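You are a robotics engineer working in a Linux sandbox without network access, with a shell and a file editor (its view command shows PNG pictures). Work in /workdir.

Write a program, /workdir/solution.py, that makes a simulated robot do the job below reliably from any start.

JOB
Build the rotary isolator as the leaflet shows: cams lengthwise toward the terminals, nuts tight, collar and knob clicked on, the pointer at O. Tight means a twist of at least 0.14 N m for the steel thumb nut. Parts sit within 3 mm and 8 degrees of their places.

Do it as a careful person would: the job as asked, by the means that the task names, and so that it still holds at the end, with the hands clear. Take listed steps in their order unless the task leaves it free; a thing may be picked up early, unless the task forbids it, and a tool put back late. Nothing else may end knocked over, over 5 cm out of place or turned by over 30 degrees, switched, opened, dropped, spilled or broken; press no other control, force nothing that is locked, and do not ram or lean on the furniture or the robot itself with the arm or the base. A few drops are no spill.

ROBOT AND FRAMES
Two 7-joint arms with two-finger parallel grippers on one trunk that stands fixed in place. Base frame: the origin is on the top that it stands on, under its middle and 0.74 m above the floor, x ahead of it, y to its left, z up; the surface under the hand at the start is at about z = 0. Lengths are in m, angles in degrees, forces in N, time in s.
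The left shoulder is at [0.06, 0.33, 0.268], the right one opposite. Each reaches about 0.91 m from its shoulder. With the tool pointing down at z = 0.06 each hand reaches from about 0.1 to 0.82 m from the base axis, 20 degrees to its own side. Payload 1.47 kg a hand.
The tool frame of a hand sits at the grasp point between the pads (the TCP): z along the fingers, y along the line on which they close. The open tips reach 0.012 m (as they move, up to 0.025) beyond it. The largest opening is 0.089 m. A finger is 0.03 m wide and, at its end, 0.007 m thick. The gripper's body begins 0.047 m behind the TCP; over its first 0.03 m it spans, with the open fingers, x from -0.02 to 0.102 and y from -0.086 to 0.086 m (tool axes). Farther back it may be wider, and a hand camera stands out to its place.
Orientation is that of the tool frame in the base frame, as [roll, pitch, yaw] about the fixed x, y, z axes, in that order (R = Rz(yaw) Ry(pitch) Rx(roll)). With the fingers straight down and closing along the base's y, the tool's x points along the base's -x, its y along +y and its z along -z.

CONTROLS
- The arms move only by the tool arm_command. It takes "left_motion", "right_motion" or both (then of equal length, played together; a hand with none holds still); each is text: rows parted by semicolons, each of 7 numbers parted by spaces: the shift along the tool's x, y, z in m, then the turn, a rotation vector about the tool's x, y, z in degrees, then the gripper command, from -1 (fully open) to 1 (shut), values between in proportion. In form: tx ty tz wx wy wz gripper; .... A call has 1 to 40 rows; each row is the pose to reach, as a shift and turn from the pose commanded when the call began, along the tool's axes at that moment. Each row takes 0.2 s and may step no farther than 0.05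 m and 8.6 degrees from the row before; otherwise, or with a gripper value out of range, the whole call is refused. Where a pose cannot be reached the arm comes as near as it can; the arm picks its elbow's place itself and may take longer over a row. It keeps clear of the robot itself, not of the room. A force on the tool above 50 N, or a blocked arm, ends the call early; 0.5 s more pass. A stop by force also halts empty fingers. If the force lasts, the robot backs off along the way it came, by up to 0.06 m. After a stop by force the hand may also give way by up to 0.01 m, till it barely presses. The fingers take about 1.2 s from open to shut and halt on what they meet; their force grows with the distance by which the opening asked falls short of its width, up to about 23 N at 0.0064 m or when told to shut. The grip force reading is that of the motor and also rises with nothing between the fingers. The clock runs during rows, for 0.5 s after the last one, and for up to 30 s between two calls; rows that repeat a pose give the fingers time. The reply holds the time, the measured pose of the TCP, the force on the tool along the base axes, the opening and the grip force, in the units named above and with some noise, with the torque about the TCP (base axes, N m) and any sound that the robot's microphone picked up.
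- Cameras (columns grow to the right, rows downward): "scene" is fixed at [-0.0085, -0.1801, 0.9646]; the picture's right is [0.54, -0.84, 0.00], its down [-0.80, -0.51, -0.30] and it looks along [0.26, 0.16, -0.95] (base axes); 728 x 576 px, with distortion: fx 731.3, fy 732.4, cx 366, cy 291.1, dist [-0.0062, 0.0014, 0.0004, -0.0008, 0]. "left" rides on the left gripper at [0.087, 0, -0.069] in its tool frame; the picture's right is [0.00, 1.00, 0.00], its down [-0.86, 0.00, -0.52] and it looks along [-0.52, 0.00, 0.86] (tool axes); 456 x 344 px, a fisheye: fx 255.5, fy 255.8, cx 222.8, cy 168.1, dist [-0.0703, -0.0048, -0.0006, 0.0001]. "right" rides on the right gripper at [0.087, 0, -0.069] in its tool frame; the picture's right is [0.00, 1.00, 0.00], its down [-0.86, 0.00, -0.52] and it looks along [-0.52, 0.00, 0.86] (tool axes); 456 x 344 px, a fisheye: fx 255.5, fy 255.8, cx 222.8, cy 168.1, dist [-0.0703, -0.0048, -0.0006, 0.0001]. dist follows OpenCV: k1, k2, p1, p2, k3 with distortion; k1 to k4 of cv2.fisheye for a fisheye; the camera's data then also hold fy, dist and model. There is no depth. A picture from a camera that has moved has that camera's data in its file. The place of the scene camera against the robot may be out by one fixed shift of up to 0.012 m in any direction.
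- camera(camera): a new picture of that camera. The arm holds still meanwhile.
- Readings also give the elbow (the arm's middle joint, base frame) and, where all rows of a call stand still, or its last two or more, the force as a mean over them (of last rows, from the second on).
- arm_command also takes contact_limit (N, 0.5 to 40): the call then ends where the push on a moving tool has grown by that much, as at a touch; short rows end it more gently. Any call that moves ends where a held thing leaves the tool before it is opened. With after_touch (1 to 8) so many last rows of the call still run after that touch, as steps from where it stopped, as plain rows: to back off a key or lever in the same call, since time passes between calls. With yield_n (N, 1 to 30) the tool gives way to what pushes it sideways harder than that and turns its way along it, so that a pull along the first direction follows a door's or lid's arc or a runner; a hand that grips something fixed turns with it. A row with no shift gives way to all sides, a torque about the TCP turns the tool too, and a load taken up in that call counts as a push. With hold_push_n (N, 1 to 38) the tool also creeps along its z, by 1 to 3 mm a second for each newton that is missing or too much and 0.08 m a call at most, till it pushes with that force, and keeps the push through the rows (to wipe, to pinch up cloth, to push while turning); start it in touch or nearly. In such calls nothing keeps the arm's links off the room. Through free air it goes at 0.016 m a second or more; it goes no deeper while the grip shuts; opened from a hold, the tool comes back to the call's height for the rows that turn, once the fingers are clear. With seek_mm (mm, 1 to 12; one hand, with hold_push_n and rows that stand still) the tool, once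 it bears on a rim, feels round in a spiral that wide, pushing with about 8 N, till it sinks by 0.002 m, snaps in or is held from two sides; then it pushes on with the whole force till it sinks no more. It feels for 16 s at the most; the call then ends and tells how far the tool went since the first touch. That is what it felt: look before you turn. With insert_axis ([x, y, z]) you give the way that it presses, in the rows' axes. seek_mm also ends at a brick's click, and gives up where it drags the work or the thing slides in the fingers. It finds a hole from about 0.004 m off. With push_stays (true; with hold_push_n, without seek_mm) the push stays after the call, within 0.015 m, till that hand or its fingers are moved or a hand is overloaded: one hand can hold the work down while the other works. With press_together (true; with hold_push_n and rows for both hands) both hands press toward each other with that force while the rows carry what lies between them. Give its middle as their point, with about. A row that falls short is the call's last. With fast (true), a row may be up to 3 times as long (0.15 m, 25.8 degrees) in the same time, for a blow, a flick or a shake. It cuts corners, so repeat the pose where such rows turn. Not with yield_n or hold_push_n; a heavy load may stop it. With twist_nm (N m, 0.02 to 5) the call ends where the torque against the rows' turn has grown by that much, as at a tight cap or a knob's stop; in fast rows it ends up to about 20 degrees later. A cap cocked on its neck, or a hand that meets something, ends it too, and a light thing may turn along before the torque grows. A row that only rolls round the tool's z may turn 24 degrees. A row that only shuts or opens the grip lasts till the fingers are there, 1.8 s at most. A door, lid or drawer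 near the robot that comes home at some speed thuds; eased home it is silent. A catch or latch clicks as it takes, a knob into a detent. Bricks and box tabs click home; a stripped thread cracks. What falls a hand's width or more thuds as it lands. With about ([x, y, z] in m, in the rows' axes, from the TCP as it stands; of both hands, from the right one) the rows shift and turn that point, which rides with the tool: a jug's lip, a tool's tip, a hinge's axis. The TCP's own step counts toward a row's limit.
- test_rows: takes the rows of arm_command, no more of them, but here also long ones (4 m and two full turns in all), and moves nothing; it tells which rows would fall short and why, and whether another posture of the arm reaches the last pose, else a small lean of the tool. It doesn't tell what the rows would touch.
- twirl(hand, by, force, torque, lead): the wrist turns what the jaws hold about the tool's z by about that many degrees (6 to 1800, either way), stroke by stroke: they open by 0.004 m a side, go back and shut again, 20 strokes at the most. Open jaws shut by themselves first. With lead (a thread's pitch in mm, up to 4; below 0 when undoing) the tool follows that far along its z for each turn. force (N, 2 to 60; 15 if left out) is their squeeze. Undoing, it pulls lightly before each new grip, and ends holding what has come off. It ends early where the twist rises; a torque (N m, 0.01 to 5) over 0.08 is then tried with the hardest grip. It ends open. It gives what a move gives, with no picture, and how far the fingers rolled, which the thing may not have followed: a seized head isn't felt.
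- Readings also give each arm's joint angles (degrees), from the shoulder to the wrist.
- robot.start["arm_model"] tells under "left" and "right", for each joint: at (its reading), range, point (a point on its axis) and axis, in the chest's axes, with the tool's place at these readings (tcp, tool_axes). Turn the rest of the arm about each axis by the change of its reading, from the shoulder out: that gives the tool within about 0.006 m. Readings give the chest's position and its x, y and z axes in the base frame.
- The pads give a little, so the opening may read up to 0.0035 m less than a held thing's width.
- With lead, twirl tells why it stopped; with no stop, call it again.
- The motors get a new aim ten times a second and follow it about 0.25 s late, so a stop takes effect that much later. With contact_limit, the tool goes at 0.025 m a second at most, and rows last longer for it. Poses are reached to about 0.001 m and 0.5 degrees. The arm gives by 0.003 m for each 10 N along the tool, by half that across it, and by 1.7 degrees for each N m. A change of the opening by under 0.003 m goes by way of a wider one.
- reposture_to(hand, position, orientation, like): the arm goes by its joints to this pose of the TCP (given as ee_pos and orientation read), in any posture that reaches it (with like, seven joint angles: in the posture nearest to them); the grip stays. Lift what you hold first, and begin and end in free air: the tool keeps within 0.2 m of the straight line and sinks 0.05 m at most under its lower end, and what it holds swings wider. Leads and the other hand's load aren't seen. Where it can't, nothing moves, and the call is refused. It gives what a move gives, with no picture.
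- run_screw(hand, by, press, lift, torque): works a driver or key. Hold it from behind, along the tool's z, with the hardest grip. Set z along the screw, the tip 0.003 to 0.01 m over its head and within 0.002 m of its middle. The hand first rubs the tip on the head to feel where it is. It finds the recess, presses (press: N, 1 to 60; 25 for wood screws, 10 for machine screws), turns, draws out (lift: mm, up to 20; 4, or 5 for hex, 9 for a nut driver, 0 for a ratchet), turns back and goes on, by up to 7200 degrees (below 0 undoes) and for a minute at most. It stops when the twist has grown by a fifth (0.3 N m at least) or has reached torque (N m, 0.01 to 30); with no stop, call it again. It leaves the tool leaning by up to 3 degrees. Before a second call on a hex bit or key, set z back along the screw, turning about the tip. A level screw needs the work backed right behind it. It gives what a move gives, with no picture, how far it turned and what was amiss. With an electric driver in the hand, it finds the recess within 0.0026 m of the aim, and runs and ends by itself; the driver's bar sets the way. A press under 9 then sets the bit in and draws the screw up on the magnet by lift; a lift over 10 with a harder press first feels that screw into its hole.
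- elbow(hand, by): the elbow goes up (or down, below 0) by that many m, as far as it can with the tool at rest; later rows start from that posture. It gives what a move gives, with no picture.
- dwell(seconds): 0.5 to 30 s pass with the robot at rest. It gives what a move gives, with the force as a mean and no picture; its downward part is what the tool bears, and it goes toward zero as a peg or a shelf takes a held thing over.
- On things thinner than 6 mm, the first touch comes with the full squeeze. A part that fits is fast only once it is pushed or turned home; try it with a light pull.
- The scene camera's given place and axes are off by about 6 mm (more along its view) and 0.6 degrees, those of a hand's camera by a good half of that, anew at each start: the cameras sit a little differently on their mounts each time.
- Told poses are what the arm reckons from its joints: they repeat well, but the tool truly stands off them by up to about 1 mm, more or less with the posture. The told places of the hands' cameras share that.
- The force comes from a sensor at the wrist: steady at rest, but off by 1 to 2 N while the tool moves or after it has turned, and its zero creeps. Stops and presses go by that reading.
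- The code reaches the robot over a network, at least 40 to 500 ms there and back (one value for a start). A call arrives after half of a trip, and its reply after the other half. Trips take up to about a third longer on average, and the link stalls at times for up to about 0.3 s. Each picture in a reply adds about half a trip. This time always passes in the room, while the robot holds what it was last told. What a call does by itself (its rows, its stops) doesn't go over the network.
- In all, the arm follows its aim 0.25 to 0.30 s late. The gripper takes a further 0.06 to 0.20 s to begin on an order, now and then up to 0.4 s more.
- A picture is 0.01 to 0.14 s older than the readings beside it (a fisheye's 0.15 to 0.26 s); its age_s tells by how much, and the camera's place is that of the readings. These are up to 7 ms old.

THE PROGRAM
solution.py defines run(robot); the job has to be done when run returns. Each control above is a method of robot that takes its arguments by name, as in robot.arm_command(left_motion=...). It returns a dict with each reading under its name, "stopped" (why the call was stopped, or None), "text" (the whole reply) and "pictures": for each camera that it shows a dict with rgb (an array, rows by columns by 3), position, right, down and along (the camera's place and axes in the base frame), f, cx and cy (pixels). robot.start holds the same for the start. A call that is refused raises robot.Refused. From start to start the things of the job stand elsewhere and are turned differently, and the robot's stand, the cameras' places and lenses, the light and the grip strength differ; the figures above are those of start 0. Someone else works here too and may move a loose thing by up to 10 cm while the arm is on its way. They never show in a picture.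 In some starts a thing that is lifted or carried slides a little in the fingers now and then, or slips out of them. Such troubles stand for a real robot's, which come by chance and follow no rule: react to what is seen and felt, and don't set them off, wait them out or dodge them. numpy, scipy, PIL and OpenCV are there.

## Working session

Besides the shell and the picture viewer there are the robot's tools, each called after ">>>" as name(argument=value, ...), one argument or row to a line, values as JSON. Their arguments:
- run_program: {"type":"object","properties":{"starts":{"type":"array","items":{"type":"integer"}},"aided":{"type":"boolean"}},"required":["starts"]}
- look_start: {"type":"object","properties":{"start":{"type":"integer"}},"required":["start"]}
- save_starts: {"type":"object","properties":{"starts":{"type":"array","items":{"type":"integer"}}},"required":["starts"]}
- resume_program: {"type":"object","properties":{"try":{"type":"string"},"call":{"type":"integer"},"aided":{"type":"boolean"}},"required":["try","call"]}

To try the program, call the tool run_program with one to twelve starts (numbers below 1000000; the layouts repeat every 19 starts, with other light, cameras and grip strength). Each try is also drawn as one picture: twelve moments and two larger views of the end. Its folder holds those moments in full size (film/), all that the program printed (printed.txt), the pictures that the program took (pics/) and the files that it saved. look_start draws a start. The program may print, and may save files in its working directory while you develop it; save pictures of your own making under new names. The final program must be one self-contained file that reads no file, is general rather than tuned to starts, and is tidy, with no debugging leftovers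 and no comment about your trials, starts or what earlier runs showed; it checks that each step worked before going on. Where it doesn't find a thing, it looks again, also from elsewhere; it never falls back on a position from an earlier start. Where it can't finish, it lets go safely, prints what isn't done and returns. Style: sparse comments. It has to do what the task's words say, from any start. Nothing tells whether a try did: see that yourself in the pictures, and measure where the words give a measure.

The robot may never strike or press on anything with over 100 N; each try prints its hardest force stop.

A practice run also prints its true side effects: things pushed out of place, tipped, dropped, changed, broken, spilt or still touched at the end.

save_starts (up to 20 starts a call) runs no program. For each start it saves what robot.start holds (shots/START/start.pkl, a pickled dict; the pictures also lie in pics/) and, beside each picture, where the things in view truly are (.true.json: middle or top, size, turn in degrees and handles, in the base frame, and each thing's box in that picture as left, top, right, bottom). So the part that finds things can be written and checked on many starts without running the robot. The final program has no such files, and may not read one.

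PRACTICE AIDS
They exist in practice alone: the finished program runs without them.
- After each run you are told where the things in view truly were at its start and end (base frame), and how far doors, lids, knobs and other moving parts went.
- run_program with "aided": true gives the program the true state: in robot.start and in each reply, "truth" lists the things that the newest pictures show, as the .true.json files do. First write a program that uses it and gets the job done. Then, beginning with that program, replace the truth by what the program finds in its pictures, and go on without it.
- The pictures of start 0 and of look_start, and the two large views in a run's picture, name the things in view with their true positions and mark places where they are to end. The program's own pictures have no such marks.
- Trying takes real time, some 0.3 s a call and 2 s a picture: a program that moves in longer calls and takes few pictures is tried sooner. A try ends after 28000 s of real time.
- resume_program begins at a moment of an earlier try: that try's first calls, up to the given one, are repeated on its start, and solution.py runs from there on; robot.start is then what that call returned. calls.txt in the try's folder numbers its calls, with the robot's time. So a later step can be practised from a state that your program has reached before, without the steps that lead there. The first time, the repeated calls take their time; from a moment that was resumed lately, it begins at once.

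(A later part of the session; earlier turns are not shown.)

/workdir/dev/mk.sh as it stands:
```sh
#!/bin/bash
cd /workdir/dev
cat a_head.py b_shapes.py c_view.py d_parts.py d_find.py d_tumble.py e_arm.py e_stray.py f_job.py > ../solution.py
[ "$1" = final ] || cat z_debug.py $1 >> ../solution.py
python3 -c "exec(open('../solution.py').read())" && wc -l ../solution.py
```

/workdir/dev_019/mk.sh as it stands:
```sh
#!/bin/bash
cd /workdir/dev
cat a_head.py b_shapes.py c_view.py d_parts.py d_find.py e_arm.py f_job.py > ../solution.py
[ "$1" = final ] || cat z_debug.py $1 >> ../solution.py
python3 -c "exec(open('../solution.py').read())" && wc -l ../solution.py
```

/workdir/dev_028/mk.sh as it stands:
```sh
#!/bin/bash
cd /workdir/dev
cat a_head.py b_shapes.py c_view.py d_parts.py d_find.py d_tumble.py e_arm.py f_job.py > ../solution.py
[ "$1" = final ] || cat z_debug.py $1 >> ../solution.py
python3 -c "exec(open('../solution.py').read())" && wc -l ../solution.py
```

```bash
cd /workdir/dev; cat a_head.py b_shapes.py d_parts.py e_arm.py
```

```text
"""Builds the rotary isolator, finding the parts with the hand cameras.

Lengths are in metres and angles in degrees unless a name or comment says otherwise.
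A part's pose is (x, y, z of its underside, yaw, roll, pitch).
"""
import re
from collections import namedtuple
from functools import cached_property
from itertools import product

import cv2
import numpy as np
from scipy.spatial import cKDTree
from scipy.spatial.transform import Rotation

MM = 0.001
UP = np.array([0.0, 0.0, 1.0])


def wrap(angle, period=360.0):
    return (angle + period / 2) % period - period / 2


def unit(angle):
    return np.array([np.cos(np.radians(angle)), np.sin(np.radians(angle)), 0.0])


def bearing(vector):
    return np.degrees(np.arctan2(vector[1], vector[0]))


def distance(a, b):
    return float(np.hypot(a[0] - b[0], a[1] - b[1]))


def turn(yaw, roll=0.0, pitch=0.0):
    return Rotation.from_euler("xyz", [roll, pitch, yaw], degrees=True).as_matrix()


def pose_of(point, spin):
    roll, pitch, yaw = Rotation.from_matrix(spin).as_euler("xyz", degrees=True)
    return np.array([*point, yaw, roll, pitch])


def tilt_of(spin):
    return np.degrees(np.arccos(np.clip(spin[2, 2], -1, 1)))


def placed(points, pose):
    return points @ turn(*pose[3:]).T + pose[:3]


def finger_reach(gap):
    """How far the fingertips stand beyond the TCP: they swing forward as they close."""
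    return np.sqrt(0.055 ** 2 - (gap / 2 - 0.009) ** 2) - 0.0299


# ---------------------------------------------------------------- shapes (drawn in mm)

def oval(width, length=None, at=(0, 0)):
    a = np.linspace(0, 2 * np.pi, 48, endpoint=False)
    return np.c_[width / 2 * np.cos(a), (length or width) / 2 * np.sin(a)] + at


def mirrored(quarter):
    q = np.array(quarter, float)
    return np.vstack([q, q[::-1] * [-1, 1], -q, q[::-1] * [1, -1]])


def box(width, length):
    return mirrored([(width / 2, length / 2)])


def along(loop, step):
    """Evenly spaced points on a closed outline, and its direction at each."""
    closed = np.vstack([loop, loop[:1]])
    run = np.r_[0, np.cumsum(np.linalg.norm(np.diff(closed, axis=0), axis=1))]
    count = max(12, 4 * int(run[-1] / step / 4))
    s = (np.arange(count) + 0.5) / count * run[-1]
    points = np.c_[np.interp(s, run, closed[:, 0]), np.interp(s, run, closed[:, 1])]
    side = np.diff(closed, axis=0)[np.searchsorted(run, s) - 1]
    return points, side / np.linalg.norm(side, axis=1, keepdims=True)


class Slab:
    """An outline with holes, extruded between two heights; `edges` names those that show."""
    GRAIN, HALF = 0.25 * MM, 300

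    def __init__(self, outline, foot, top, holes=(), edges="top foot"):
        self.loops = [np.array(loop, float) * MM for loop in (outline, *holes)]
        self.foot, self.top, self.edges = foot * MM, top * MM, edges
        mask = np.zeros((2 * self.HALF + 1,) * 2, np.uint8)
        cv2.fillPoly(mask, [np.int32(16 * (loop / self.GRAIN + self.HALF)) for loop in self.loops], 1, shift=4)
        self.depth = self.GRAIN * (cv2.distanceTransform(mask, cv2.DIST_L2, 5)
                                   - cv2.distanceTransform(1 - mask, cv2.DIST_L2, 5))

    def inside(self, points):
        """How far points lie inside the outline; negative outside."""
        cell = np.clip(np.rint(points[..., :2] / self.GRAIN).astype(int) + self.HALF, 0, 2 * self.HALF)
        return self.depth[cell[..., 1], cell[..., 0]]

    def contains(self, points, by=0.0):
        return (self.inside(points) > by) & (points[..., 2] > self.foot + by) & (points[..., 2] < self.top - by)

    def hides(self, points, eye):
        low = np.maximum(points[:, 2] + 0.5 * MM, self.foot)
        levels = low[:, None] + np.linspace(0, 1, 24) * (self.top - low)[:, None]
        ray = eye - points
        crossings = points[:, None] + ((levels - points[:, 2:]) / ray[:, 2:])[..., None] * ray[:, None]
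        return (low < self.top) & (self.inside(crossings).max(axis=1) > 0.5 * MM)


class Shape:
    """Stacked slabs. `period` is the turn that leaves the first one the same, 0 if it is round.

    `marks` are painted spots that tell its way round, with the colour weights that pick them out.
    """

    def __init__(self, slabs, period, marks=None):
        self.slabs, self.face, self.period, self.marks = slabs, slabs[0], period, marks
        self.height = max(slab.top for slab in slabs)
        self.radius = max(np.linalg.norm(slab.loops[0], axis=1).max() for slab in slabs)
        rims = [(loop, slab.top) for slab in slabs if "top" in slab.edges for loop in slab.loops]
        tops = len(rims)
        rims += [(slab.loops[0], slab.foot) for slab in slabs if "foot" in slab.edges]
        traced = [(*along(loop, max(0.8 * MM, self.radius / 40)), z) for loop, z in rims]
        self.points = np.vstack([np.c_[p, np.full(len(p), z)] for p, _, z in traced])
        self.tangents = np.vstack([np.c_[t, np.zeros(len(t))] for _, t, _ in traced])
        self.worth = np.concatenate([np.full(len(p), 1 if i < tops else 0.4) for i, (p, _, _) in enumerate(traced)])
        self.hull = np.vstack([np.c_[p, np.full(len(p), slab.top)]
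                               for slab in slabs for p in along(slab.loops[0], 3 * MM)[:1]])
        self.skin = np.vstack([np.c_[p, np.full(len(p), z)] for slab in slabs for p in along(slab.loops[0], 2 * MM)[:1]
                               for z in np.linspace(slab.foot, slab.top, int((slab.top - slab.foot) / (2 * MM)) + 2)])
        grid = np.mgrid[-1:1:45j, -1:1:45j].reshape(2, -1).T * self.radius
        grid = grid[self.face.inside(grid) > 1.4 * MM]
        self.face_points = np.c_[grid, np.full(len(grid), self.face.top)]

    def covers(self, points, pose, margin):
        local = (points - pose[:3]) @ turn(*pose[3:])
        return (self.face.inside(local) > -margin) | (np.linalg.norm(local[..., :2], axis=-1) < 16 * MM)

    def hides(self, points, pose, eye):
        back = turn(*pose[3:])
        points, eye = (points - pose[:3]) @ back, (eye - pose[:3]) @ back
        return np.any([slab.hides(points, eye) for slab in self.slabs], axis=0)


# ---------------------------------------------------------------- the kit

STUD_SPAN = 38
SPINDLE_FOOT = 4 * MM
CROSS = mirrored([(46.8, 5), (42.7, 9.3), (27, 13), (27, 24), (24, 27)])
STUD_HOLES = [oval(6, at=(x, 0)) for x in (-STUD_SPAN, STUD_SPAN)]
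STUDS = [Slab(oval(8, at=(x, 0)), 20, 79, edges="") for x in (-STUD_SPAN, STUD_SPAN)]

BASE = Shape([Slab(box(129, 83.5), 0, 3.5, edges="top"), Slab(CROSS, 3.5, 20, [oval(21)]), *STUDS], 180)
STAND = Shape([Slab(box(36, 36), 0, 21.5)], 90)
SPINDLE = Shape([Slab(box(7.7, 7.7), 0, 84)], 90)
LYING_SPINDLE = Shape([Slab(box(84, 7.7), 0, 7.7)], 180)
SPINDLE_IN_STAND = Shape([STAND.face, Slab(box(7.7, 7.7), 21.5, 88, edges="top")], 90)
CAM = Shape([Slab(oval(18.5, 27), 0, 14.3, [box(7.7, 7.7)])], 180)
WAFER = Shape([Slab(CROSS, 0, 14, [oval(30.7), *STUD_HOLES])], 180)
PLATE = Shape([Slab(CROSS, 0, 8, [oval(16.2), *STUD_HOLES], edges="top")], 180)
BUSH = Shape([Slab(oval(22), 8, 15, [oval(11.3)], edges="top"), Slab(oval(16), 0, 8, [oval(11.3)], edges="")], 0)
NUT = Shape([Slab(oval(22.2), 4.5, 14, [oval(5.3)], edges="top"), Slab(oval(13), 0, 4.5, [oval(5.3)], edges="")], 0)
COLLAR = Shape([Slab(mirrored([(26, 26.5), (24.5, 28)]), 0, 9.3, [oval(21.8)]),
                Slab(oval(50), 9.3, 21.3, [oval(44)], edges="top")], 180,
               marks=([(0, 23.5, 21.3), (23.5, 0, 21.3)], (-1, 0, 0)))
KNOB = Shape([Slab(oval(43), 0, 11.3),
              Slab([(6.6, -19.5), (6.6, 10.6), (0, 21), (-6.6, 10.6), (-6.6, -19.5)], 11.3, 30.8, edges="top"),
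              Slab(box(7.7, 7.7), 0, 5, edges="")], 0,
             marks=([(-2, 11, 30.8), (2, 11, 30.8), (0, 15, 30.8)], (0, 0.5, 0.5)))

ANY, NEUTRAL = (-9, 9), (-0.35, 0.35)


class Kind:
    """A kind of part: its colour against the mat, and how it is gripped.

    A grip is (x, y, direction along the pads, width) on the part, in mm, with the tips `tips` mm
    above its underside. The first grip is the one to fit it with; the others only serve to fetch it.
    """

    def __init__(self, name, shape, match, light=ANY, green=ANY, warm=NEUTRAL, patchy=9, tips=5, grips=()):
        self.name, self.shape, self.match = name, shape, match
        self.body = LYING_SPINDLE if shape is SPINDLE_IN_STAND else shape
        self.colour = np.array([light, green, warm, (0, patchy)])
        self.tips, self.grips = tips * MM, grips

    @cached_property
    def solid(self):
        return Solid(self.body)

    def has_hue(self, hues):
        low, high = (self.colour[1:3] if self.body is self.shape else np.array([ANY, NEUTRAL])).T
        return ((low - 0.1 < hues) & (hues < high + 0.1)).all(axis=-1)

    def has_colour(self, colour):
        return bool(((self.colour[:, 0] <= colour) & (colour <= self.colour[:, 1])).all())


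CROSS_GRIPS = [(0, 0, 0, 54), (10, 0, 0, 54), (-10, 0, 0, 54), (0, 31, 90, 54), (0, -31, 90, 54)]
KINDS = {kind.name: kind for kind in (
    Kind("base", BASE, 0.6),
    Kind("spindle", SPINDLE_IN_STAND, 0.5, green=(-0.25, 0), warm=(0.4, 1), tips=50, grips=[(0, 0, 0, 8)]),
    Kind("cam", CAM, 0.72, light=(0.2, 9), grips=[(0, 0, 90, 18.5), (0, 0, 0, 27), (0, 0, 50, 23), (0, 0, 130, 23)]),
    Kind("brown wafer", WAFER, 0.55, green=(-0.4, -0.08), warm=(0.4, 1.15), grips=CROSS_GRIPS),
    Kind("black wafer", WAFER, 0.55, light=(-9, -0.2), grips=CROSS_GRIPS),
    Kind("grey wafer", WAFER, 0.55, light=(-0.2, 9), grips=CROSS_GRIPS),
    Kind("top plate", PLATE, 0.6, patchy=0.25, tips=2, grips=CROSS_GRIPS),
    Kind("bush", BUSH, 0.72, green=(-0.12, 0.5), warm=(0.35, 2.5), tips=8.5, grips=[(0, 0, 0, 22)]),
    Kind("nut", NUT, 0.72, patchy=0.2, grips=[(0, 0, 0, 22)]),
    Kind("collar", COLLAR, 0.45, green=(-0.35, 0.5), warm=(0.5, 9), tips=3, grips=[(0, 0, 0, 56), (0, 0, 90, 52)]),
    Kind("knob", KNOB, 0.45, green=(-9, -0.42), warm=(0.6, 9), tips=15, grips=[(0, -2, 90, 13)]))}


# ---------------------------------------------------------------- arms

FULL_GAP = 0.0889
TRAVEL_Z = 0.145
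HIGH_Z = 0.23
WRIST_RANGE = 160.0
LEANS = (-65, 25)


class Trouble(Exception):
    """A step did not work."""


class Halted(Trouble):
    """A move through free air did not arrive."""


def tool_axes(heading, lean=0.0):
    """`heading` is the side the hand camera is on; `lean` tips the hand toward it."""
    return turn(heading, 0.0, lean) @ np.diag([1.0, -1.0, -1.0])


def lean_of(axes):
    return np.degrees(np.arctan2(-axes[2, 0], -axes[2, 2]))


def station(point, heading, z=None, lean=0.0):
    return np.array([point[0], point[1], point[2] if z is None else z, heading, lean])


def raised(stop, z):
    return station(stop, stop[3], z, stop[4])


def is_like(stop, other):
    return distance(stop, other) < 0.015 and abs(wrap(stop[3] - other[3])) < 15 and abs(stop[4] - other[4]) < 10


def overhead(stop, z):
    """The way to a point above a station: the hand only leans back once it is there."""
    return [station(stop, stop[3], z)] * bool(stop[4] < -5) + [raised(stop, z)]


def pad_drop(lean):
    """How far the lower corner of a fingertip hangs below its middle."""
    return 15 * MM * abs(np.sin(np.radians(lean)))


def room(stop, opening, obstacles, closing_to=None):
    """How near the hand comes to any obstacle on its way down to a station."""
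    p = (obstacles - stop[:3]) @ tool_axes(*stop[3:])
    tip, pad = finger_reach(closing_to or opening), opening / 2
    blocks = ((-0.016, 0.016, pad + 0.008, tip), (-0.016, 0.016, pad + 0.015, tip - 0.008),
              (-0.018, 0.018, pad + 0.022, tip - 0.035), (-0.022, 0.022, max(pad + 0.045, 0.062), tip - 0.046),
              (-0.04, 0.108, 0.045, -0.046))
    gaps = [np.linalg.norm(np.maximum(0, [np.maximum(back - p[:, 0], p[:, 0] - front), np.abs(p[:, 1]) - side,
                                          p[:, 2] - end]), axis=0) for back, front, side, end in blocks]
    return float(np.min(gaps, initial=1.0))


class Arm:
    """One arm. Rows count from the commanded pose, so that is kept track of as `aim`."""

    def __init__(self, robot, name, bench):
        self.robot, self.name, self.bench = robot, name, bench
        self.side = 1 if name == "left" else -1
        self.shoulder = np.add(robot.start["arm_model"][name]["point"][0], robot.start["chest position"])
        self.parked = False
        self.snapped = False
        self.knocks = 0
        self.read(robot.start)
        self.opening = self.gap
        self.mount = camera_on_tool(robot.start["pictures"][name], self.at, self.axes)

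    def read(self, reply):
        self.reply = reply
        self.at = np.array(reply[self.name + "_ee_pos"], float)
        self.axes = Rotation.from_euler("xyz", reply[self.name + "_orientation"], degrees=True).as_matrix()
        self.gap = reply[self.name + "_finger_gap"]
        self.joints = np.array(reply[self.name + "_joint angles"], float)
        self.force = np.array(reply[self.name + "_ft_force"], float)
        self.aim, self.aim_axes = self.at, self.axes
        for sound in re.findall("snap|click|pop", " ".join(re.findall("heard.*", reply["text"]))):
            self.snapped = sound != "pop"
        return reply

    @property
    def heading(self):
        return bearing(self.axes[:, 1]) + 90

    @property
    def here(self):
        return station(self.aim, bearing(self.aim_axes[:, 1]) + 90, lean=lean_of(self.aim_axes))

    def outward(self, point):
        return bearing(np.subtract(point[:2], self.shoulder[:2]))

    def wrist(self, stop):
        return wrap(stop[3] - self.outward(stop))

    def strain(self, stop):
        """How awkward a station is for this arm; infinite where it is not worth a try."""
        stretch = distance(stop[:3] + 0.3 * np.sin(np.radians(stop[4])) * unit(stop[3]), self.shoulder)
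        across, wrist = -self.side * stop[1], abs(self.wrist(stop))
        if not 0.17 < stretch < 0.72 or across > 0.15 or wrist > WRIST_RANGE:
            return np.inf
        return 10 * max(0, across + 0.03) + wrist / 200 + 60 * max(0, 0.21 - stretch) + 0.3 * self.parked

    def trace(self, path, stride, swing):
        """Stations along a path; it curves round the shoulder and keeps the wrist off its stop."""
        stops = [np.array([distance(s, self.shoulder), self.outward(s), s[2], self.wrist(s), s[4]])
                 for s in (self.here, *path)]
        steps = []
        for a, b in zip(stops, stops[1:]):
            radial, around, rise, twist, tip = b - a
            length = np.linalg.norm([radial, np.radians(around) * max(a[0], b[0]), rise])
            count = int(max(length / stride, np.hypot(around + twist, tip) / swing)) + 1
            steps += [station(self.shoulder + r * unit(angle), angle + wrist, z, lean)
                      for r, angle, z, wrist, lean in np.linspace(a, b, count + 1)[1:]]
        return steps

    def motion(self, steps, opening):
        grip = np.clip(1 - 2 * opening / FULL_GAP, -1, 1)
        rows = [(*((stop[:3] - self.aim) @ self.aim_axes),
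                 *Rotation.from_matrix(self.aim_axes.T @ tool_axes(*stop[3:])).as_rotvec(degrees=True), grip)
                for stop in steps]
        return {self.name + "_motion": ";".join(" ".join("%.5f" % v for v in row) for row in rows)}

    def call(self, control, **arguments):
        self.parked = False
        return self.read(getattr(self.robot, control)(**arguments))

    def play(self, steps, correct=0.0, **options):
        """Runs rows and tells why they stopped. The next rows make up for `correct` of a small miss."""
        stopped = self.call("arm_command", **self.motion(steps, self.opening), **options)["stopped"]
        self.knocks += "passed its limit" in (stopped or "")
        if not stopped or "row's line" in stopped:
            miss = self.at - steps[-1][:3]
            kept = (np.abs(miss) < 1.5 * MM) | (np.abs(self.force) > 4)
            kept[2] &= not stopped
            self.aim = self.at - (1 - correct) * miss * kept
            askew = Rotation.from_matrix(self.axes.T @ tool_axes(*steps[-1][3:])).as_rotvec()
            askew *= (1 - correct) * (np.abs(askew) < 0.015)
            self.aim_axes = self.axes @ Rotation.from_rotvec(askew).as_matrix()
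        return stopped

    def reaches(self, path, opening):
        if any(abs(self.wrist(stop)) > WRIST_RANGE for stop in path):
            return False
        try:
            return "short" not in self.robot.test_rows(**self.motion(self.trace(path, 0.15, 45.0), opening))["text"]
        except self.robot.Refused:
            return False

    def detour(self, goal):
        """Stations nearer the shoulder to go by, if the direct way passes close to what stands at the back."""
        tall = self.bench.obstacles()
        tall = tall[(tall[:, 0] > 0.38) & (tall[:, 2] > 0.1)]
        spare = [room(stop, FULL_GAP, tall) for stop in [self.here] + self.trace([goal], 0.03, 12.0)]
        if min(spare) >= min(0.03, spare[0] - 3 * MM, spare[-1] - 3 * MM):
            return ()
        return tuple(stop - [*(np.clip(distance(stop, self.shoulder) - 0.3, 0, 0.16) * unit(self.outward(stop))), 0, 0]
                     for stop in (self.here, goal))

    def go(self, *path, opening=None, within=3 * MM):
        """Moves through free air and comes to rest."""
        self.opening = self.opening if opening is None else opening
        path = self.detour(path[0]) + path
        for _ in range(3):
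            steps = self.trace(path, 0.045, 8.0)
            steps += steps[-1:] * 2
            for first in range(0, len(steps), 40):
                if self.play(steps[first:first + 40], correct=0.5):
                    raise Halted("the %s hand was stopped on its way" % self.name)
            path = path[-1:]
            if np.linalg.norm(self.at - path[0][:3]) < within:
                return
        if np.linalg.norm(self.at - path[0][:3]) > max(within, 3 * MM):
            raise Halted("the %s hand fell short" % self.name)

    def feel(self, stop, limit, stride=3 * MM):
        """Moves straight to a station, unless the push grows by `limit`; tells whether it did."""
        count = min(40, int(np.linalg.norm(stop[:3] - self.aim) / stride) + 1)
        steps = [station(point, stop[3], lean=stop[4]) for point in np.linspace(self.aim, stop[:3], count + 1)[1:]]
        return bool(self.play(steps, contact_limit=limit))

    def rise(self, z=TRAVEL_Z):
        if self.at[2] < z - 3 * MM:
            self.go(raised(self.here, z), within=10 * MM)
        if self.here[4] < -5:
            self.go(station(self.aim, self.here[3]), within=10 * MM)

    def grip(self, opening):
        self.opening = opening
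        self.play([self.here])

    def roll(self, wind, point, step=22.0, **options):
        """Turns the hand till the wrist joint stands at `wind`; tells how far clockwise, and whether it was stopped."""
        start, before = self.here, self.side * self.joints[6]
        stops = np.linspace(start, station(point, start[3] + wind - before), int(abs(wind - before) / step) + 2)
        stopped = self.play(stops[1:], **options)
        return before - self.side * self.joints[6], bool(stopped)

    def meets_twist(self, torque):
        reply = self.call("twirl", hand=self.name, by=70.0, torque=torque)
        self.opening = self.gap
        return "rose to the torque" in (reply["stopped"] or "")

    def look(self):
        picture = self.robot.camera(camera=self.name)["pictures"][self.name]
        return View(picture, self.at, self.axes, self.gap, self.mount)

    def park(self):
        """Goes out of the other arm's way and takes up the plain, elbow-up posture."""
        if self.parked:
            return
        home = station((self.shoulder[0] + 0.22, self.shoulder[1] + self.side * 0.09, 0.28), -self.side * 70)
        try:
            self.rise()
            if self.at[2] < 0.25:
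                self.go(home, within=10 * MM)
        except Halted:
            if self.at[2] < HIGH_Z - 0.02:
                raise
        plain = [-22, -50, 0, 148, 0, 82, -92]
        if np.abs(self.joints - plain).max() > 6:
            angles = Rotation.from_matrix(tool_axes(home[3])).as_euler("xyz", degrees=True)
            self.call("reposture_to", hand=self.name, position=home[:3].tolist(), orientation=angles.tolist(), like=plain)
        self.parked = True
```

```bash
cd /workdir/dev; ./mk.sh h5.py
```

```text
1907 ../solution.py
```

>>> run_program(
  starts=[47,48,49,50],
  aided=true,
)

```text
start 47: the program ran to its end; ended at 1259 s after 718 calls; force stops 0; side effects: none; picture: runs/032_start47/film.png
truly, at the start (base frame, m): square spindle middle [0.365, -0.045, 0.046], turned -90.0 degrees; brown contact wafer middle [0.418, 0.265, 0.007], turned -35.0 degrees; white cam middle [0.193, -0.05, 0.007], turned 65.0 degrees; black contact wafer middle [0.073, 0.199, 0.007], turned -58.0 degrees; white cam middle [0.102, -0.041, 0.007], turned 34.0 degrees; grey contact wafer middle [0.255, 0.263, 0.007], turned -55.0 degrees; white cam middle [0.102, -0.171, 0.007], turned 132.0 degrees; top plate middle [0.136, 0.065, 0.004], turned 86.0 degrees; brass bush middle [0.35, 0.059, 0.008], turned 167.0 degrees; steel thumb nut middle [0.281, -0.066, 0.007], turned -56.0 degrees; steel thumb nut middle [0.228, -0.227, 0.007], turned -49.0 degrees; orange collar middle [0.363, -0.158, 0.011], turned -112.0 degrees; red pointer knob middle [0.375, -0.263, 0.016], turned -3.0 degrees; leaflet middle [0.536, -0.014, 0.133], turned -88.0 degrees; detent hub middle [0.275, 0.07, 0.012], turned to 0.0 degrees (shut 0.0, open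 90.0); red lead middle [0.292, -0.33, 0.003]
truly, at the end (base frame, m): square spindle middle [0.275, 0.07, 0.05], turned -90.0 degrees; brown contact wafer middle [0.274, 0.07, 0.027], turned 90.0 degrees; black contact wafer middle [0.275, 0.07, 0.041], turned -90.0 degrees; grey contact wafer middle [0.275, 0.07, 0.055], turned -90.0 degrees; top plate middle [0.275, 0.07, 0.066], turned 90.0 degrees; brass bush middle [0.275, 0.07, 0.07], turned 87.0 degrees; steel thumb nut middle [0.275, 0.108, 0.077], turned -36.0 degrees; steel thumb nut middle [0.275, 0.032, 0.077], turned -26.0 degrees; orange collar middle [0.275, 0.07, 0.081], turned -90.0 degrees; red pointer knob middle [0.275, 0.07, 0.097], turned -90.0 degrees; yellow lead middle [0.292, -0.428, 0.003]; yellow plug middle [0.173, -0.404, 0.006], turned -90.0 degrees; red lead middle [0.292, -0.33, 0.003]; yellow plug middle [0.173, -0.452, 0.006], turned -90.0 degrees; red plug middle [0.173, -0.354, 0.006], turned -90.0 degrees; red plug middle [0.173, -0.306, 0.006], turned -90.0 degrees
truly, parts that move: detent hub turns from 0 (shut) to 90 (open) degrees: 0 at the start, 0 to 0 on the way, 0 at the end
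Trying again: the black wafer is not seen in its place.
Trying again: the cam is not seen in its place.
Trying again: the grey wafer is not seen in its place.
Trying again: the grey wafer slipped out of the fingers.
The isolator is built.

start 48: the program ran to its end; ended at 1419 s after 755 calls; force stops 0; side effects: none; picture: runs/032_start48/film.png
truly, at the start (base frame, m): square spindle middle [0.415, -0.145, 0.046], turned -90.0 degrees; brown contact wafer middle [0.403, 0.213, 0.007], turned -69.0 degrees; white cam middle [0.241, -0.173, 0.007], turned 25.0 degrees; black contact wafer middle [0.213, 0.092, 0.007], turned -139.0 degrees; white cam middle [0.147, -0.174, 0.007], turned -4.0 degrees; grey contact wafer middle [0.277, 0.225, 0.007], turned 167.0 degrees; white cam middle [0.241, -0.262, 0.007], turned -144.0 degrees; top plate middle [0.187, -0.039, 0.004], turned 59.0 degrees; brass bush middle [0.427, 0.038, 0.008], turned 170.0 degrees; steel thumb nut middle [0.348, -0.172, 0.007], turned 148.0 degrees; steel thumb nut middle [0.225, -0.356, 0.007], turned -50.0 degrees; orange collar middle [0.416, -0.219, 0.011], turned 22.0 degrees; red pointer knob middle [0.453, -0.316, 0.016], turned 160.0 degrees; yellow plug middle [0.223, -0.552, 0.006], turned -90.0 degrees; leaflet middle [0.601, -0.024, 0.133], turned -83.0 degrees; detent hub middle [0.325, -0.03, 0.012], turned to 0.0 degrees (shut 0.0, open 90.0)
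truly, at the end (base frame, m): square spindle middle [0.325, -0.03, 0.05], turned -88.0 degrees; brown contact wafer middle [0.325, -0.03, 0.027], turned -90.0 degrees; black contact wafer middle [0.325, -0.03, 0.041], turned -90.0 degrees; grey contact wafer middle [0.325, -0.03, 0.055], turned -90.0 degrees; white cam middle [0.325, -0.03, 0.055], turned 92.0 degrees; top plate middle [0.325, -0.03, 0.066], turned -91.0 degrees; brass bush middle [0.325, -0.03, 0.07], turned 62.0 degrees; steel thumb nut middle [0.325, -0.068, 0.077], turned 162.0 degrees; steel thumb nut middle [0.325, 0.008, 0.077], turned 20.0 degrees; orange collar middle [0.325, -0.03, 0.081], turned -90.0 degrees; red pointer knob middle [0.325, -0.03, 0.097], turned -90.0 degrees; red plug middle [0.223, -0.406, 0.006], turned -90.0 degrees; red plug middle [0.223, -0.454, 0.006], turned -90.0 degrees; red lead middle [0.342, -0.43, 0.003]; yellow plug middle [0.223, -0.504, 0.006], turned -90.0 degrees; yellow lead middle [0.342, -0.528, 0.003]
truly, parts that move: detent hub turns from 0 (shut) to 90 (open) degrees: 0 at the start, 0 to 0 on the way, 0 at the end
Trying again: the grey wafer is not seen in its place.
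Trying again: the top plate is not seen in its place.
Trying again: the bush is not seen in its place.
Trying again: the knob slipped out of the fingers.
The isolator is built.

start 49: the program ran to its end; ended at 1888 s after 1097 calls; force stops 0; side effects: none; picture: runs/032_start49/film.png
truly, at the start (base frame, m): square spindle middle [0.415, 0.005, 0.046], turned -90.0 degrees; brown contact wafer middle [0.422, 0.106, 0.007], turned 82.0 degrees; white cam middle [0.28, -0.016, 0.007], turned 124.0 degrees; black contact wafer middle [0.121, 0.215, 0.007], turned -73.0 degrees; white cam middle [0.143, -0.017, 0.007], turned 92.0 degrees; grey contact wafer middle [0.189, 0.071, 0.007], turned -57.0 degrees; white cam middle [0.153, -0.203, 0.007], turned -178.0 degrees; top plate middle [0.329, 0.295, 0.004], turned -103.0 degrees; brass bush middle [0.2, -0.013, 0.008], turned -127.0 degrees; steel thumb nut middle [0.423, -0.097, 0.007], turned -46.0 degrees; steel thumb nut middle [0.312, -0.198, 0.007], turned -156.0 degrees; orange collar middle [0.342, -0.013, 0.011], turned -91.0 degrees; red pointer knob middle [0.516, -0.166, 0.016], turned 146.0 degrees; leaflet middle [0.587, 0.11, 0.133], turned -94.0 degrees; detent hub middle [0.325, 0.12, 0.012], turned to 0.0 degrees (shut 0.0, open 90.0); red lead middle [0.342, -0.28, 0.003]
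truly, at the end (base frame, m): square spindle middle [0.325, 0.12, 0.05], turned -92.0 degrees; brown contact wafer middle [0.325, 0.12, 0.027], turned 90.0 degrees; black contact wafer middle [0.325, 0.12, 0.041], turned -90.0 degrees; grey contact wafer middle [0.325, 0.12, 0.055], turned -90.0 degrees; top plate middle [0.325, 0.12, 0.066], turned -90.0 degrees; brass bush middle [0.325, 0.12, 0.07], turned -140.0 degrees; steel thumb nut middle [0.325, 0.158, 0.077], turned -46.0 degrees; steel thumb nut middle [0.325, 0.082, 0.077], turned -118.0 degrees; orange collar middle [0.325, 0.12, 0.082], turned -85.0 degrees; red pointer knob middle [0.516, -0.166, 0.016], turned 146.0 degrees; yellow plug middle [0.223, -0.402, 0.006], turned -90.0 degrees; yellow plug middle [0.223, -0.354, 0.006], turned -90.0 degrees; yellow lead middle [0.342, -0.378, 0.003]; red plug middle [0.223, -0.304, 0.006], turned -90.0 degrees; red lead middle [0.342, -0.28, 0.003]; red plug middle [0.223, -0.256, 0.006], turned -90.0 degrees
truly, parts that move: detent hub turns from 0 (shut) to 90 (open) degrees: 0 at the start, 0 to 0 on the way, 0 at the end
Trying again: the black wafer is not seen in its place.
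Trying again: the cam is not seen in its place.
Trying again: the top plate is not seen in its place.
Trying again: the collar slipped out of the fingers.
Stopped: the collar could not be gripped and set upright. Not done: collar, knob.

start 50: the program ran to its end; ended at 1026 s after 640 calls; force stops 0; side effects: none; picture: runs/032_start50/film.png
truly, at the start (base frame, m): square spindle middle [0.415, -0.095, 0.046], turned -90.0 degrees; brown contact wafer middle [0.197, 0.057, 0.007], turned 153.0 degrees; white cam middle [0.132, -0.041, 0.007], turned -128.0 degrees; black contact wafer middle [0.172, 0.237, 0.007], turned -71.0 degrees; white cam middle [0.217, -0.129, 0.007], turned 18.0 degrees; grey contact wafer middle [0.426, 0.247, 0.007], turned 86.0 degrees; white cam middle [0.249, -0.267, 0.007], turned 40.0 degrees; top plate middle [0.447, 0.031, 0.004], turned -64.0 degrees; brass bush middle [0.48, -0.274, 0.008], turned -176.0 degrees; steel thumb nut middle [0.294, -0.21, 0.007], turned -5.0 degrees; steel thumb nut middle [0.323, -0.307, 0.007], turned 143.0 degrees; orange collar middle [0.425, -0.179, 0.011], turned -61.0 degrees; red pointer knob middle [0.417, -0.295, 0.016], turned 102.0 degrees; detent hub middle [0.325, 0.02, 0.012], turned to 0.0 degrees (shut 0.0, open 90.0); leaflet middle [0.615, -0.007, 0.133], turned -89.0 degrees; red lead middle [0.342, -0.38, 0.003]
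truly, at the end (base frame, m): square spindle middle [0.325, 0.02, 0.05], turned -88.0 degrees; brown contact wafer middle [0.325, 0.02, 0.027], turned 90.0 degrees; black contact wafer middle [0.325, 0.02, 0.041], turned -90.0 degrees; grey contact wafer middle [0.325, 0.02, 0.055], turned 90.0 degrees; top plate middle [0.326, 0.02, 0.066], turned 90.0 degrees; brass bush middle [0.325, 0.02, 0.07], turned -124.0 degrees; steel thumb nut middle [0.325, -0.018, 0.077], turned 33.0 degrees; steel thumb nut middle [0.325, 0.058, 0.077], turned -45.0 degrees; orange collar middle [0.326, 0.02, 0.081], turned -90.0 degrees; red pointer knob middle [0.325, 0.02, 0.097], turned -90.0 degrees; red plug middle [0.223, -0.404, 0.006], turned -90.0 degrees; yellow plug middle [0.223, -0.454, 0.006], turned -90.0 degrees; red plug middle [0.223, -0.356, 0.006], turned -90.0 degrees; red lead middle [0.342, -0.38, 0.003]; yellow plug middle [0.223, -0.502, 0.006], turned -90.0 degrees; yellow lead middle [0.342, -0.478, 0.003]
truly, parts that move: detent hub turns from 0 (shut) to 90 (open) degrees: 0 at the start, 0 to 0 on the way, 0 at the end
Trying again: the top plate is not seen in its place.
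Trying again: the nut slipped out of the fingers.
The isolator is built.
```

```bash
cd /workdir/runs; grep -E "PRINT|FAILED|HALTED|REFUSED|INSPECT|STRAY|SEIZE|SET ON|AT REST|DOUBT|DETOUR|FALL|end;|====" 032_start49/out.txt | cut -c1-260 | tail -70
```

```text
[59 83] ======== step 0 spindle
[78 121] ======== step 1 cam
[90 133] SET ON MAT [ 187.6 -110.6   30.1] [59.9 12. ] wrist 0
[112 169] ======== step 2 brown wafer
[132 201] ======== step 3 cam
[144 218] FALL cam row 18 of 22
[147 221] ======== step 4 black wafer
[159 235] SET ON MAT [303.2 435.8  27.2] [23.5 11.9] wrist -0
[175 261] FALL black wafer row 13 of 18
[182 272] PRINT Trying again: the black wafer is not seen in its place.
[199 295] INSPECT black wafer [442.8 178.6  10. ] spread 39 -> [445.3 181.2   6.8] tilt 1 match 1.13 score 1.12 mat 1 views 3 z [156, 166, 176] truth d [-0.3 -0.2  0.2] tilt 180
[199 295] AT REST [445.  181.5   0. ] [18.5  0.   0. ]
[217 331] ======== step 5 cam
[241 370] PRINT Trying again: the cam is not seen in its place.
[260 400] INSPECT cam [285.3  30.7  10. ] spread 23 -> [285.1  30.6   7.4] tilt 2 match 0.99 score 0.99 mat 1 views 3 z [115, 74, 64] truth d [-0.1 -0.6 -0.4] tilt 0
[260 400] AT REST [285.3  30.4   0. ] [92.9  0.   0. ]
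[272 419] SET ON MAT [425.   84.8  29.9] [-78.9   0.1] wrist -45
[288 440] SET ON MAT [425.1  84.5  29.5] [-78.9   0.1] wrist -45
[310 475] ======== step 6 grey wafer
[328 497] ======== step 7 top plate
[334 505] GRAB FAILED top plate z 42 [328.8 295.3   0. ] [77.  0.  0.] truth [335. 393.] z[0.0, 0.008] yaw -104.0 tilt 0
[350 534] FALL top plate row 20 of 24
[357 544] PRINT Trying again: the top plate is not seen in its place.
[374 567] INSPECT top plate [414.  124.4  10. ] spread 39 -> [415.9 126.9   3.4] tilt 0 match 1.30 score 1.30 mat 1 views 3 z [155, 155, 155] truth d [0.1 0.1 0.6] tilt 0
[374 567] AT REST [416.  127.4   0. ] [53.2  0.   0. ]
[392 602] ======== step 8 bush
[410 623] ======== step 9 nut
[488 771] ======== step 10 nut
[563 918] ======== step 11 collar
[575 936] FALL collar row 4 of 7
[577 939] PRINT Trying again: the collar slipped out of the fingers.
[604 980] INSPECT collar [324.3 119.3 120. ] spread 45 -> [324.7 119.3  82.2] tilt 1 match 0.39 score 0.39 mat 0 views 3 z [152, 151, 152] truth d [ 0.3  0.7 -0.2] tilt 0
[618 1008] INSPECT collar [324.7 119.3  82.2] spread 10 -> [324.9 119.8  82. ] tilt 1 match 0.40 score 0.40 mat 0 views 3 z [151, 152, 152] truth d [ 0.1  0.2 -0. ] tilt 0
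[618 1008] STRAY PLAN none
[643 1049] INSPECT collar [324.9 119.8  82. ] spread 45 -> [325.4 120.2  84.4] tilt 12 match 0.25 score 0.25 mat 0 views 3 z [152, 151, 151] truth d [-0.4 -0.2 -2.4] tilt 0
[657 1077] INSPECT collar [325.4 120.2  84.4] spread 10 -> [324.7 119.7  82.6] tilt 1 match 0.43 score 0.43 mat 0 views 3 z [152, 151, 152] truth d [ 0.3  0.3 -0.6] tilt 0
[671 1101] INSPECT collar [323.8 119.4   0. ] spread 75 -> [325.  119.4  82.9] tilt 1 match 0.40 score 0.40 mat 0 views 3 z [155, 155, 154] truth d [-0.   0.6 -0.9] tilt 0
[685 1138] INSPECT collar [325.  119.4  82.9] spread 10 -> [324.5 119.7  82.2] tilt 2 match 0.35 score 0.35 mat 0 views 3 z [151, 152, 151] truth d [ 0.5  0.3 -0.2] tilt 0
[709 1173] INSPECT collar [437.4 159.8  10. ] spread 34 -> [487.1 176.3  32. ] tilt 104 match 0.18 score -0.20 mat 1 views 3 z [132, 142, 142] truth d [-162.1  -56.3   50. ] tilt 0
[719 1190] DETOUR left [487.3 151.4 231.8] [90.1  0.1] -> [490.  136.4 230. ] [-85.8   0. ]
[721 1197] INSPECT collar [487.1 176.3  32. ] spread 10 -> [505.6 188.3  30.9] tilt 92 match 0.17 score -0.34 mat 1 views 3 z [221, 231, 231] truth d [-180.6  -68.3   51.1] tilt 0
[793 1299] INSPECT collar [ 308.9 -353.    10. ] spread 34 -> [ 280.2 -389.3   32.7] tilt 58 match -0.05 score -0.10 mat 1 views 3 z [102, 102, 102] truth d [ 44.8 509.3  49.3] tilt 0
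[803 1320] DETOUR right [ 493.8 -173.   231.6] [20. -0.] -> [ 533.  -183.4  230. ] [129.9   0. ]
[808 1326] DETOUR right [ 532.8 -183.3  231.5] [129.9   0.1] -> [ 544.7 -193.   230. ] [-46.1   0. ]
[810 1334] INSPECT collar [ 516.9 -164.2    0. ] spread 32 -> [ 519.7 -166.    33.1] tilt 109 match -0.15 score -0.15 mat 0 views 3 z [231, 231, 231] truth d [-194.7  286.    48.9] tilt 0
[811 1334] DETOUR right [ 544.8 -193.   231.8] [-46.1   0. ] -> [395.4 -12.1 230. ] [43.5  0. ]
[824 1363] INSPECT collar [413.5   5.1   0. ] spread 35 -> [425.6   2.4  49.9] tilt 111 match -0.19 score -0.21 mat 0 views 3 z [102, 101, 222] truth d [-100.6  117.6   32.1] tilt 0
[840 1394] INSPECT collar [323.8 119.4   0. ] spread 87 -> [324.4 120.   82.6] tilt 2 match 0.40 score 0.40 mat 0 views 3 z [157, 157, 147] truth d [ 0.6  0.  -0.6] tilt 0
[854 1435] INSPECT collar [324.4 120.   82.6] spread 10 -> [324.8 119.7  82.9] tilt 2 match 0.44 score 0.44 mat 0 views 3 z [152, 152, 152] truth d [ 0.2  0.3 -0.9] tilt 0
[854 1435] STRAY PLAN none
[879 1476] INSPECT collar [324.8 119.7  82.9] spread 45 -> [325.  119.6  83.1] tilt 1 match 0.30 score 0.30 mat 0 views 3 z [152, 152, 152] truth d [ 0.   0.4 -1.1] tilt 0
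[893 1505] INSPECT collar [325.  119.6  83.1] spread 10 -> [324.8 119.5  82.9] tilt 1 match 0.42 score 0.42 mat 0 views 3 z [151, 151, 152] truth d [ 0.2  0.5 -0.9] tilt 0
[907 1528] INSPECT collar [323.8 119.4   0. ] spread 75 -> [324.7 119.9  82.2] tilt 0 match 0.40 score 0.40 mat 0 views 3 z [155, 155, 154] truth d [ 0.3  0.1 -0.2] tilt 0
[921 1564] INSPECT collar [324.7 119.9  82.2] spread 10 -> [324.7 119.4  82.4] tilt 1 match 0.40 score 0.40 mat 0 views 3 z [152, 152, 152] truth d [ 0.3  0.6 -0.4] tilt 0
[947 1610] INSPECT collar [436.8 157.8  10. ] spread 34 -> [484.  149.5  35.5] tilt 104 match 0.15 score -0.24 mat 1 views 3 z [132, 142, 142] truth d [-159.   -29.5   46.5] tilt 0
[959 1633] INSPECT collar [484.  149.5  35.5] spread 10 -> [502.9 145.4  28.3] tilt 90 match 0.17 score -0.28 mat 1 views 3 z [221, 231, 231] truth d [-177.9  -25.4   53.7] tilt 0
[1023 1726] INSPECT collar [ 302.3 -347.2   10. ] spread 34 -> [ 281.8 -350.4   27.3] tilt 95 match -0.08 score -0.10 mat 1 views 3 z [102, 102, 102] truth d [ 43.2 470.4  54.7] tilt 0
[1047 1767] DETOUR right [ 531.  -184.6  231.7] [129.9   0.1] -> [ 542.9 -193.8  230. ] [-46.1   0. ]
[1049 1774] INSPECT collar [ 515.1 -165.     0. ] spread 32 -> [ 518.7 -165.4   37.6] tilt 92 match -0.15 score -0.15 mat 0 views 3 z [230, 231, 232] truth d [-193.7  285.4   44.4] tilt 0
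[1065 1807] INSPECT collar [413.5   5.1   0. ] spread 35 -> [422.3  -2.9  37.2] tilt 122 match -0.19 score -0.19 mat 0 views 3 z [102, 102, 222] truth d [-97.3 122.9  44.8] tilt 0
[1081 1838] INSPECT collar [323.8 119.4   0. ] spread 87 -> [324.7 119.6  82.8] tilt 1 match 0.40 score 0.40 mat 0 views 3 z [157, 157, 147] truth d [ 0.3  0.4 -0.8] tilt 0
[1095 1878] INSPECT collar [324.7 119.6  82.8] spread 10 -> [325.  119.7  82.9] tilt 0 match 0.40 score 0.40 mat 0 views 3 z [152, 151, 152] truth d [-0.   0.3 -0.9] tilt 0
[1095 1878] STRAY PLAN none
[1095 1878] PRINT Stopped: the collar could not be gripped and set upright. Not done: collar, knob.
[1097 1888] end; real 2841 s, 249 pictures
```

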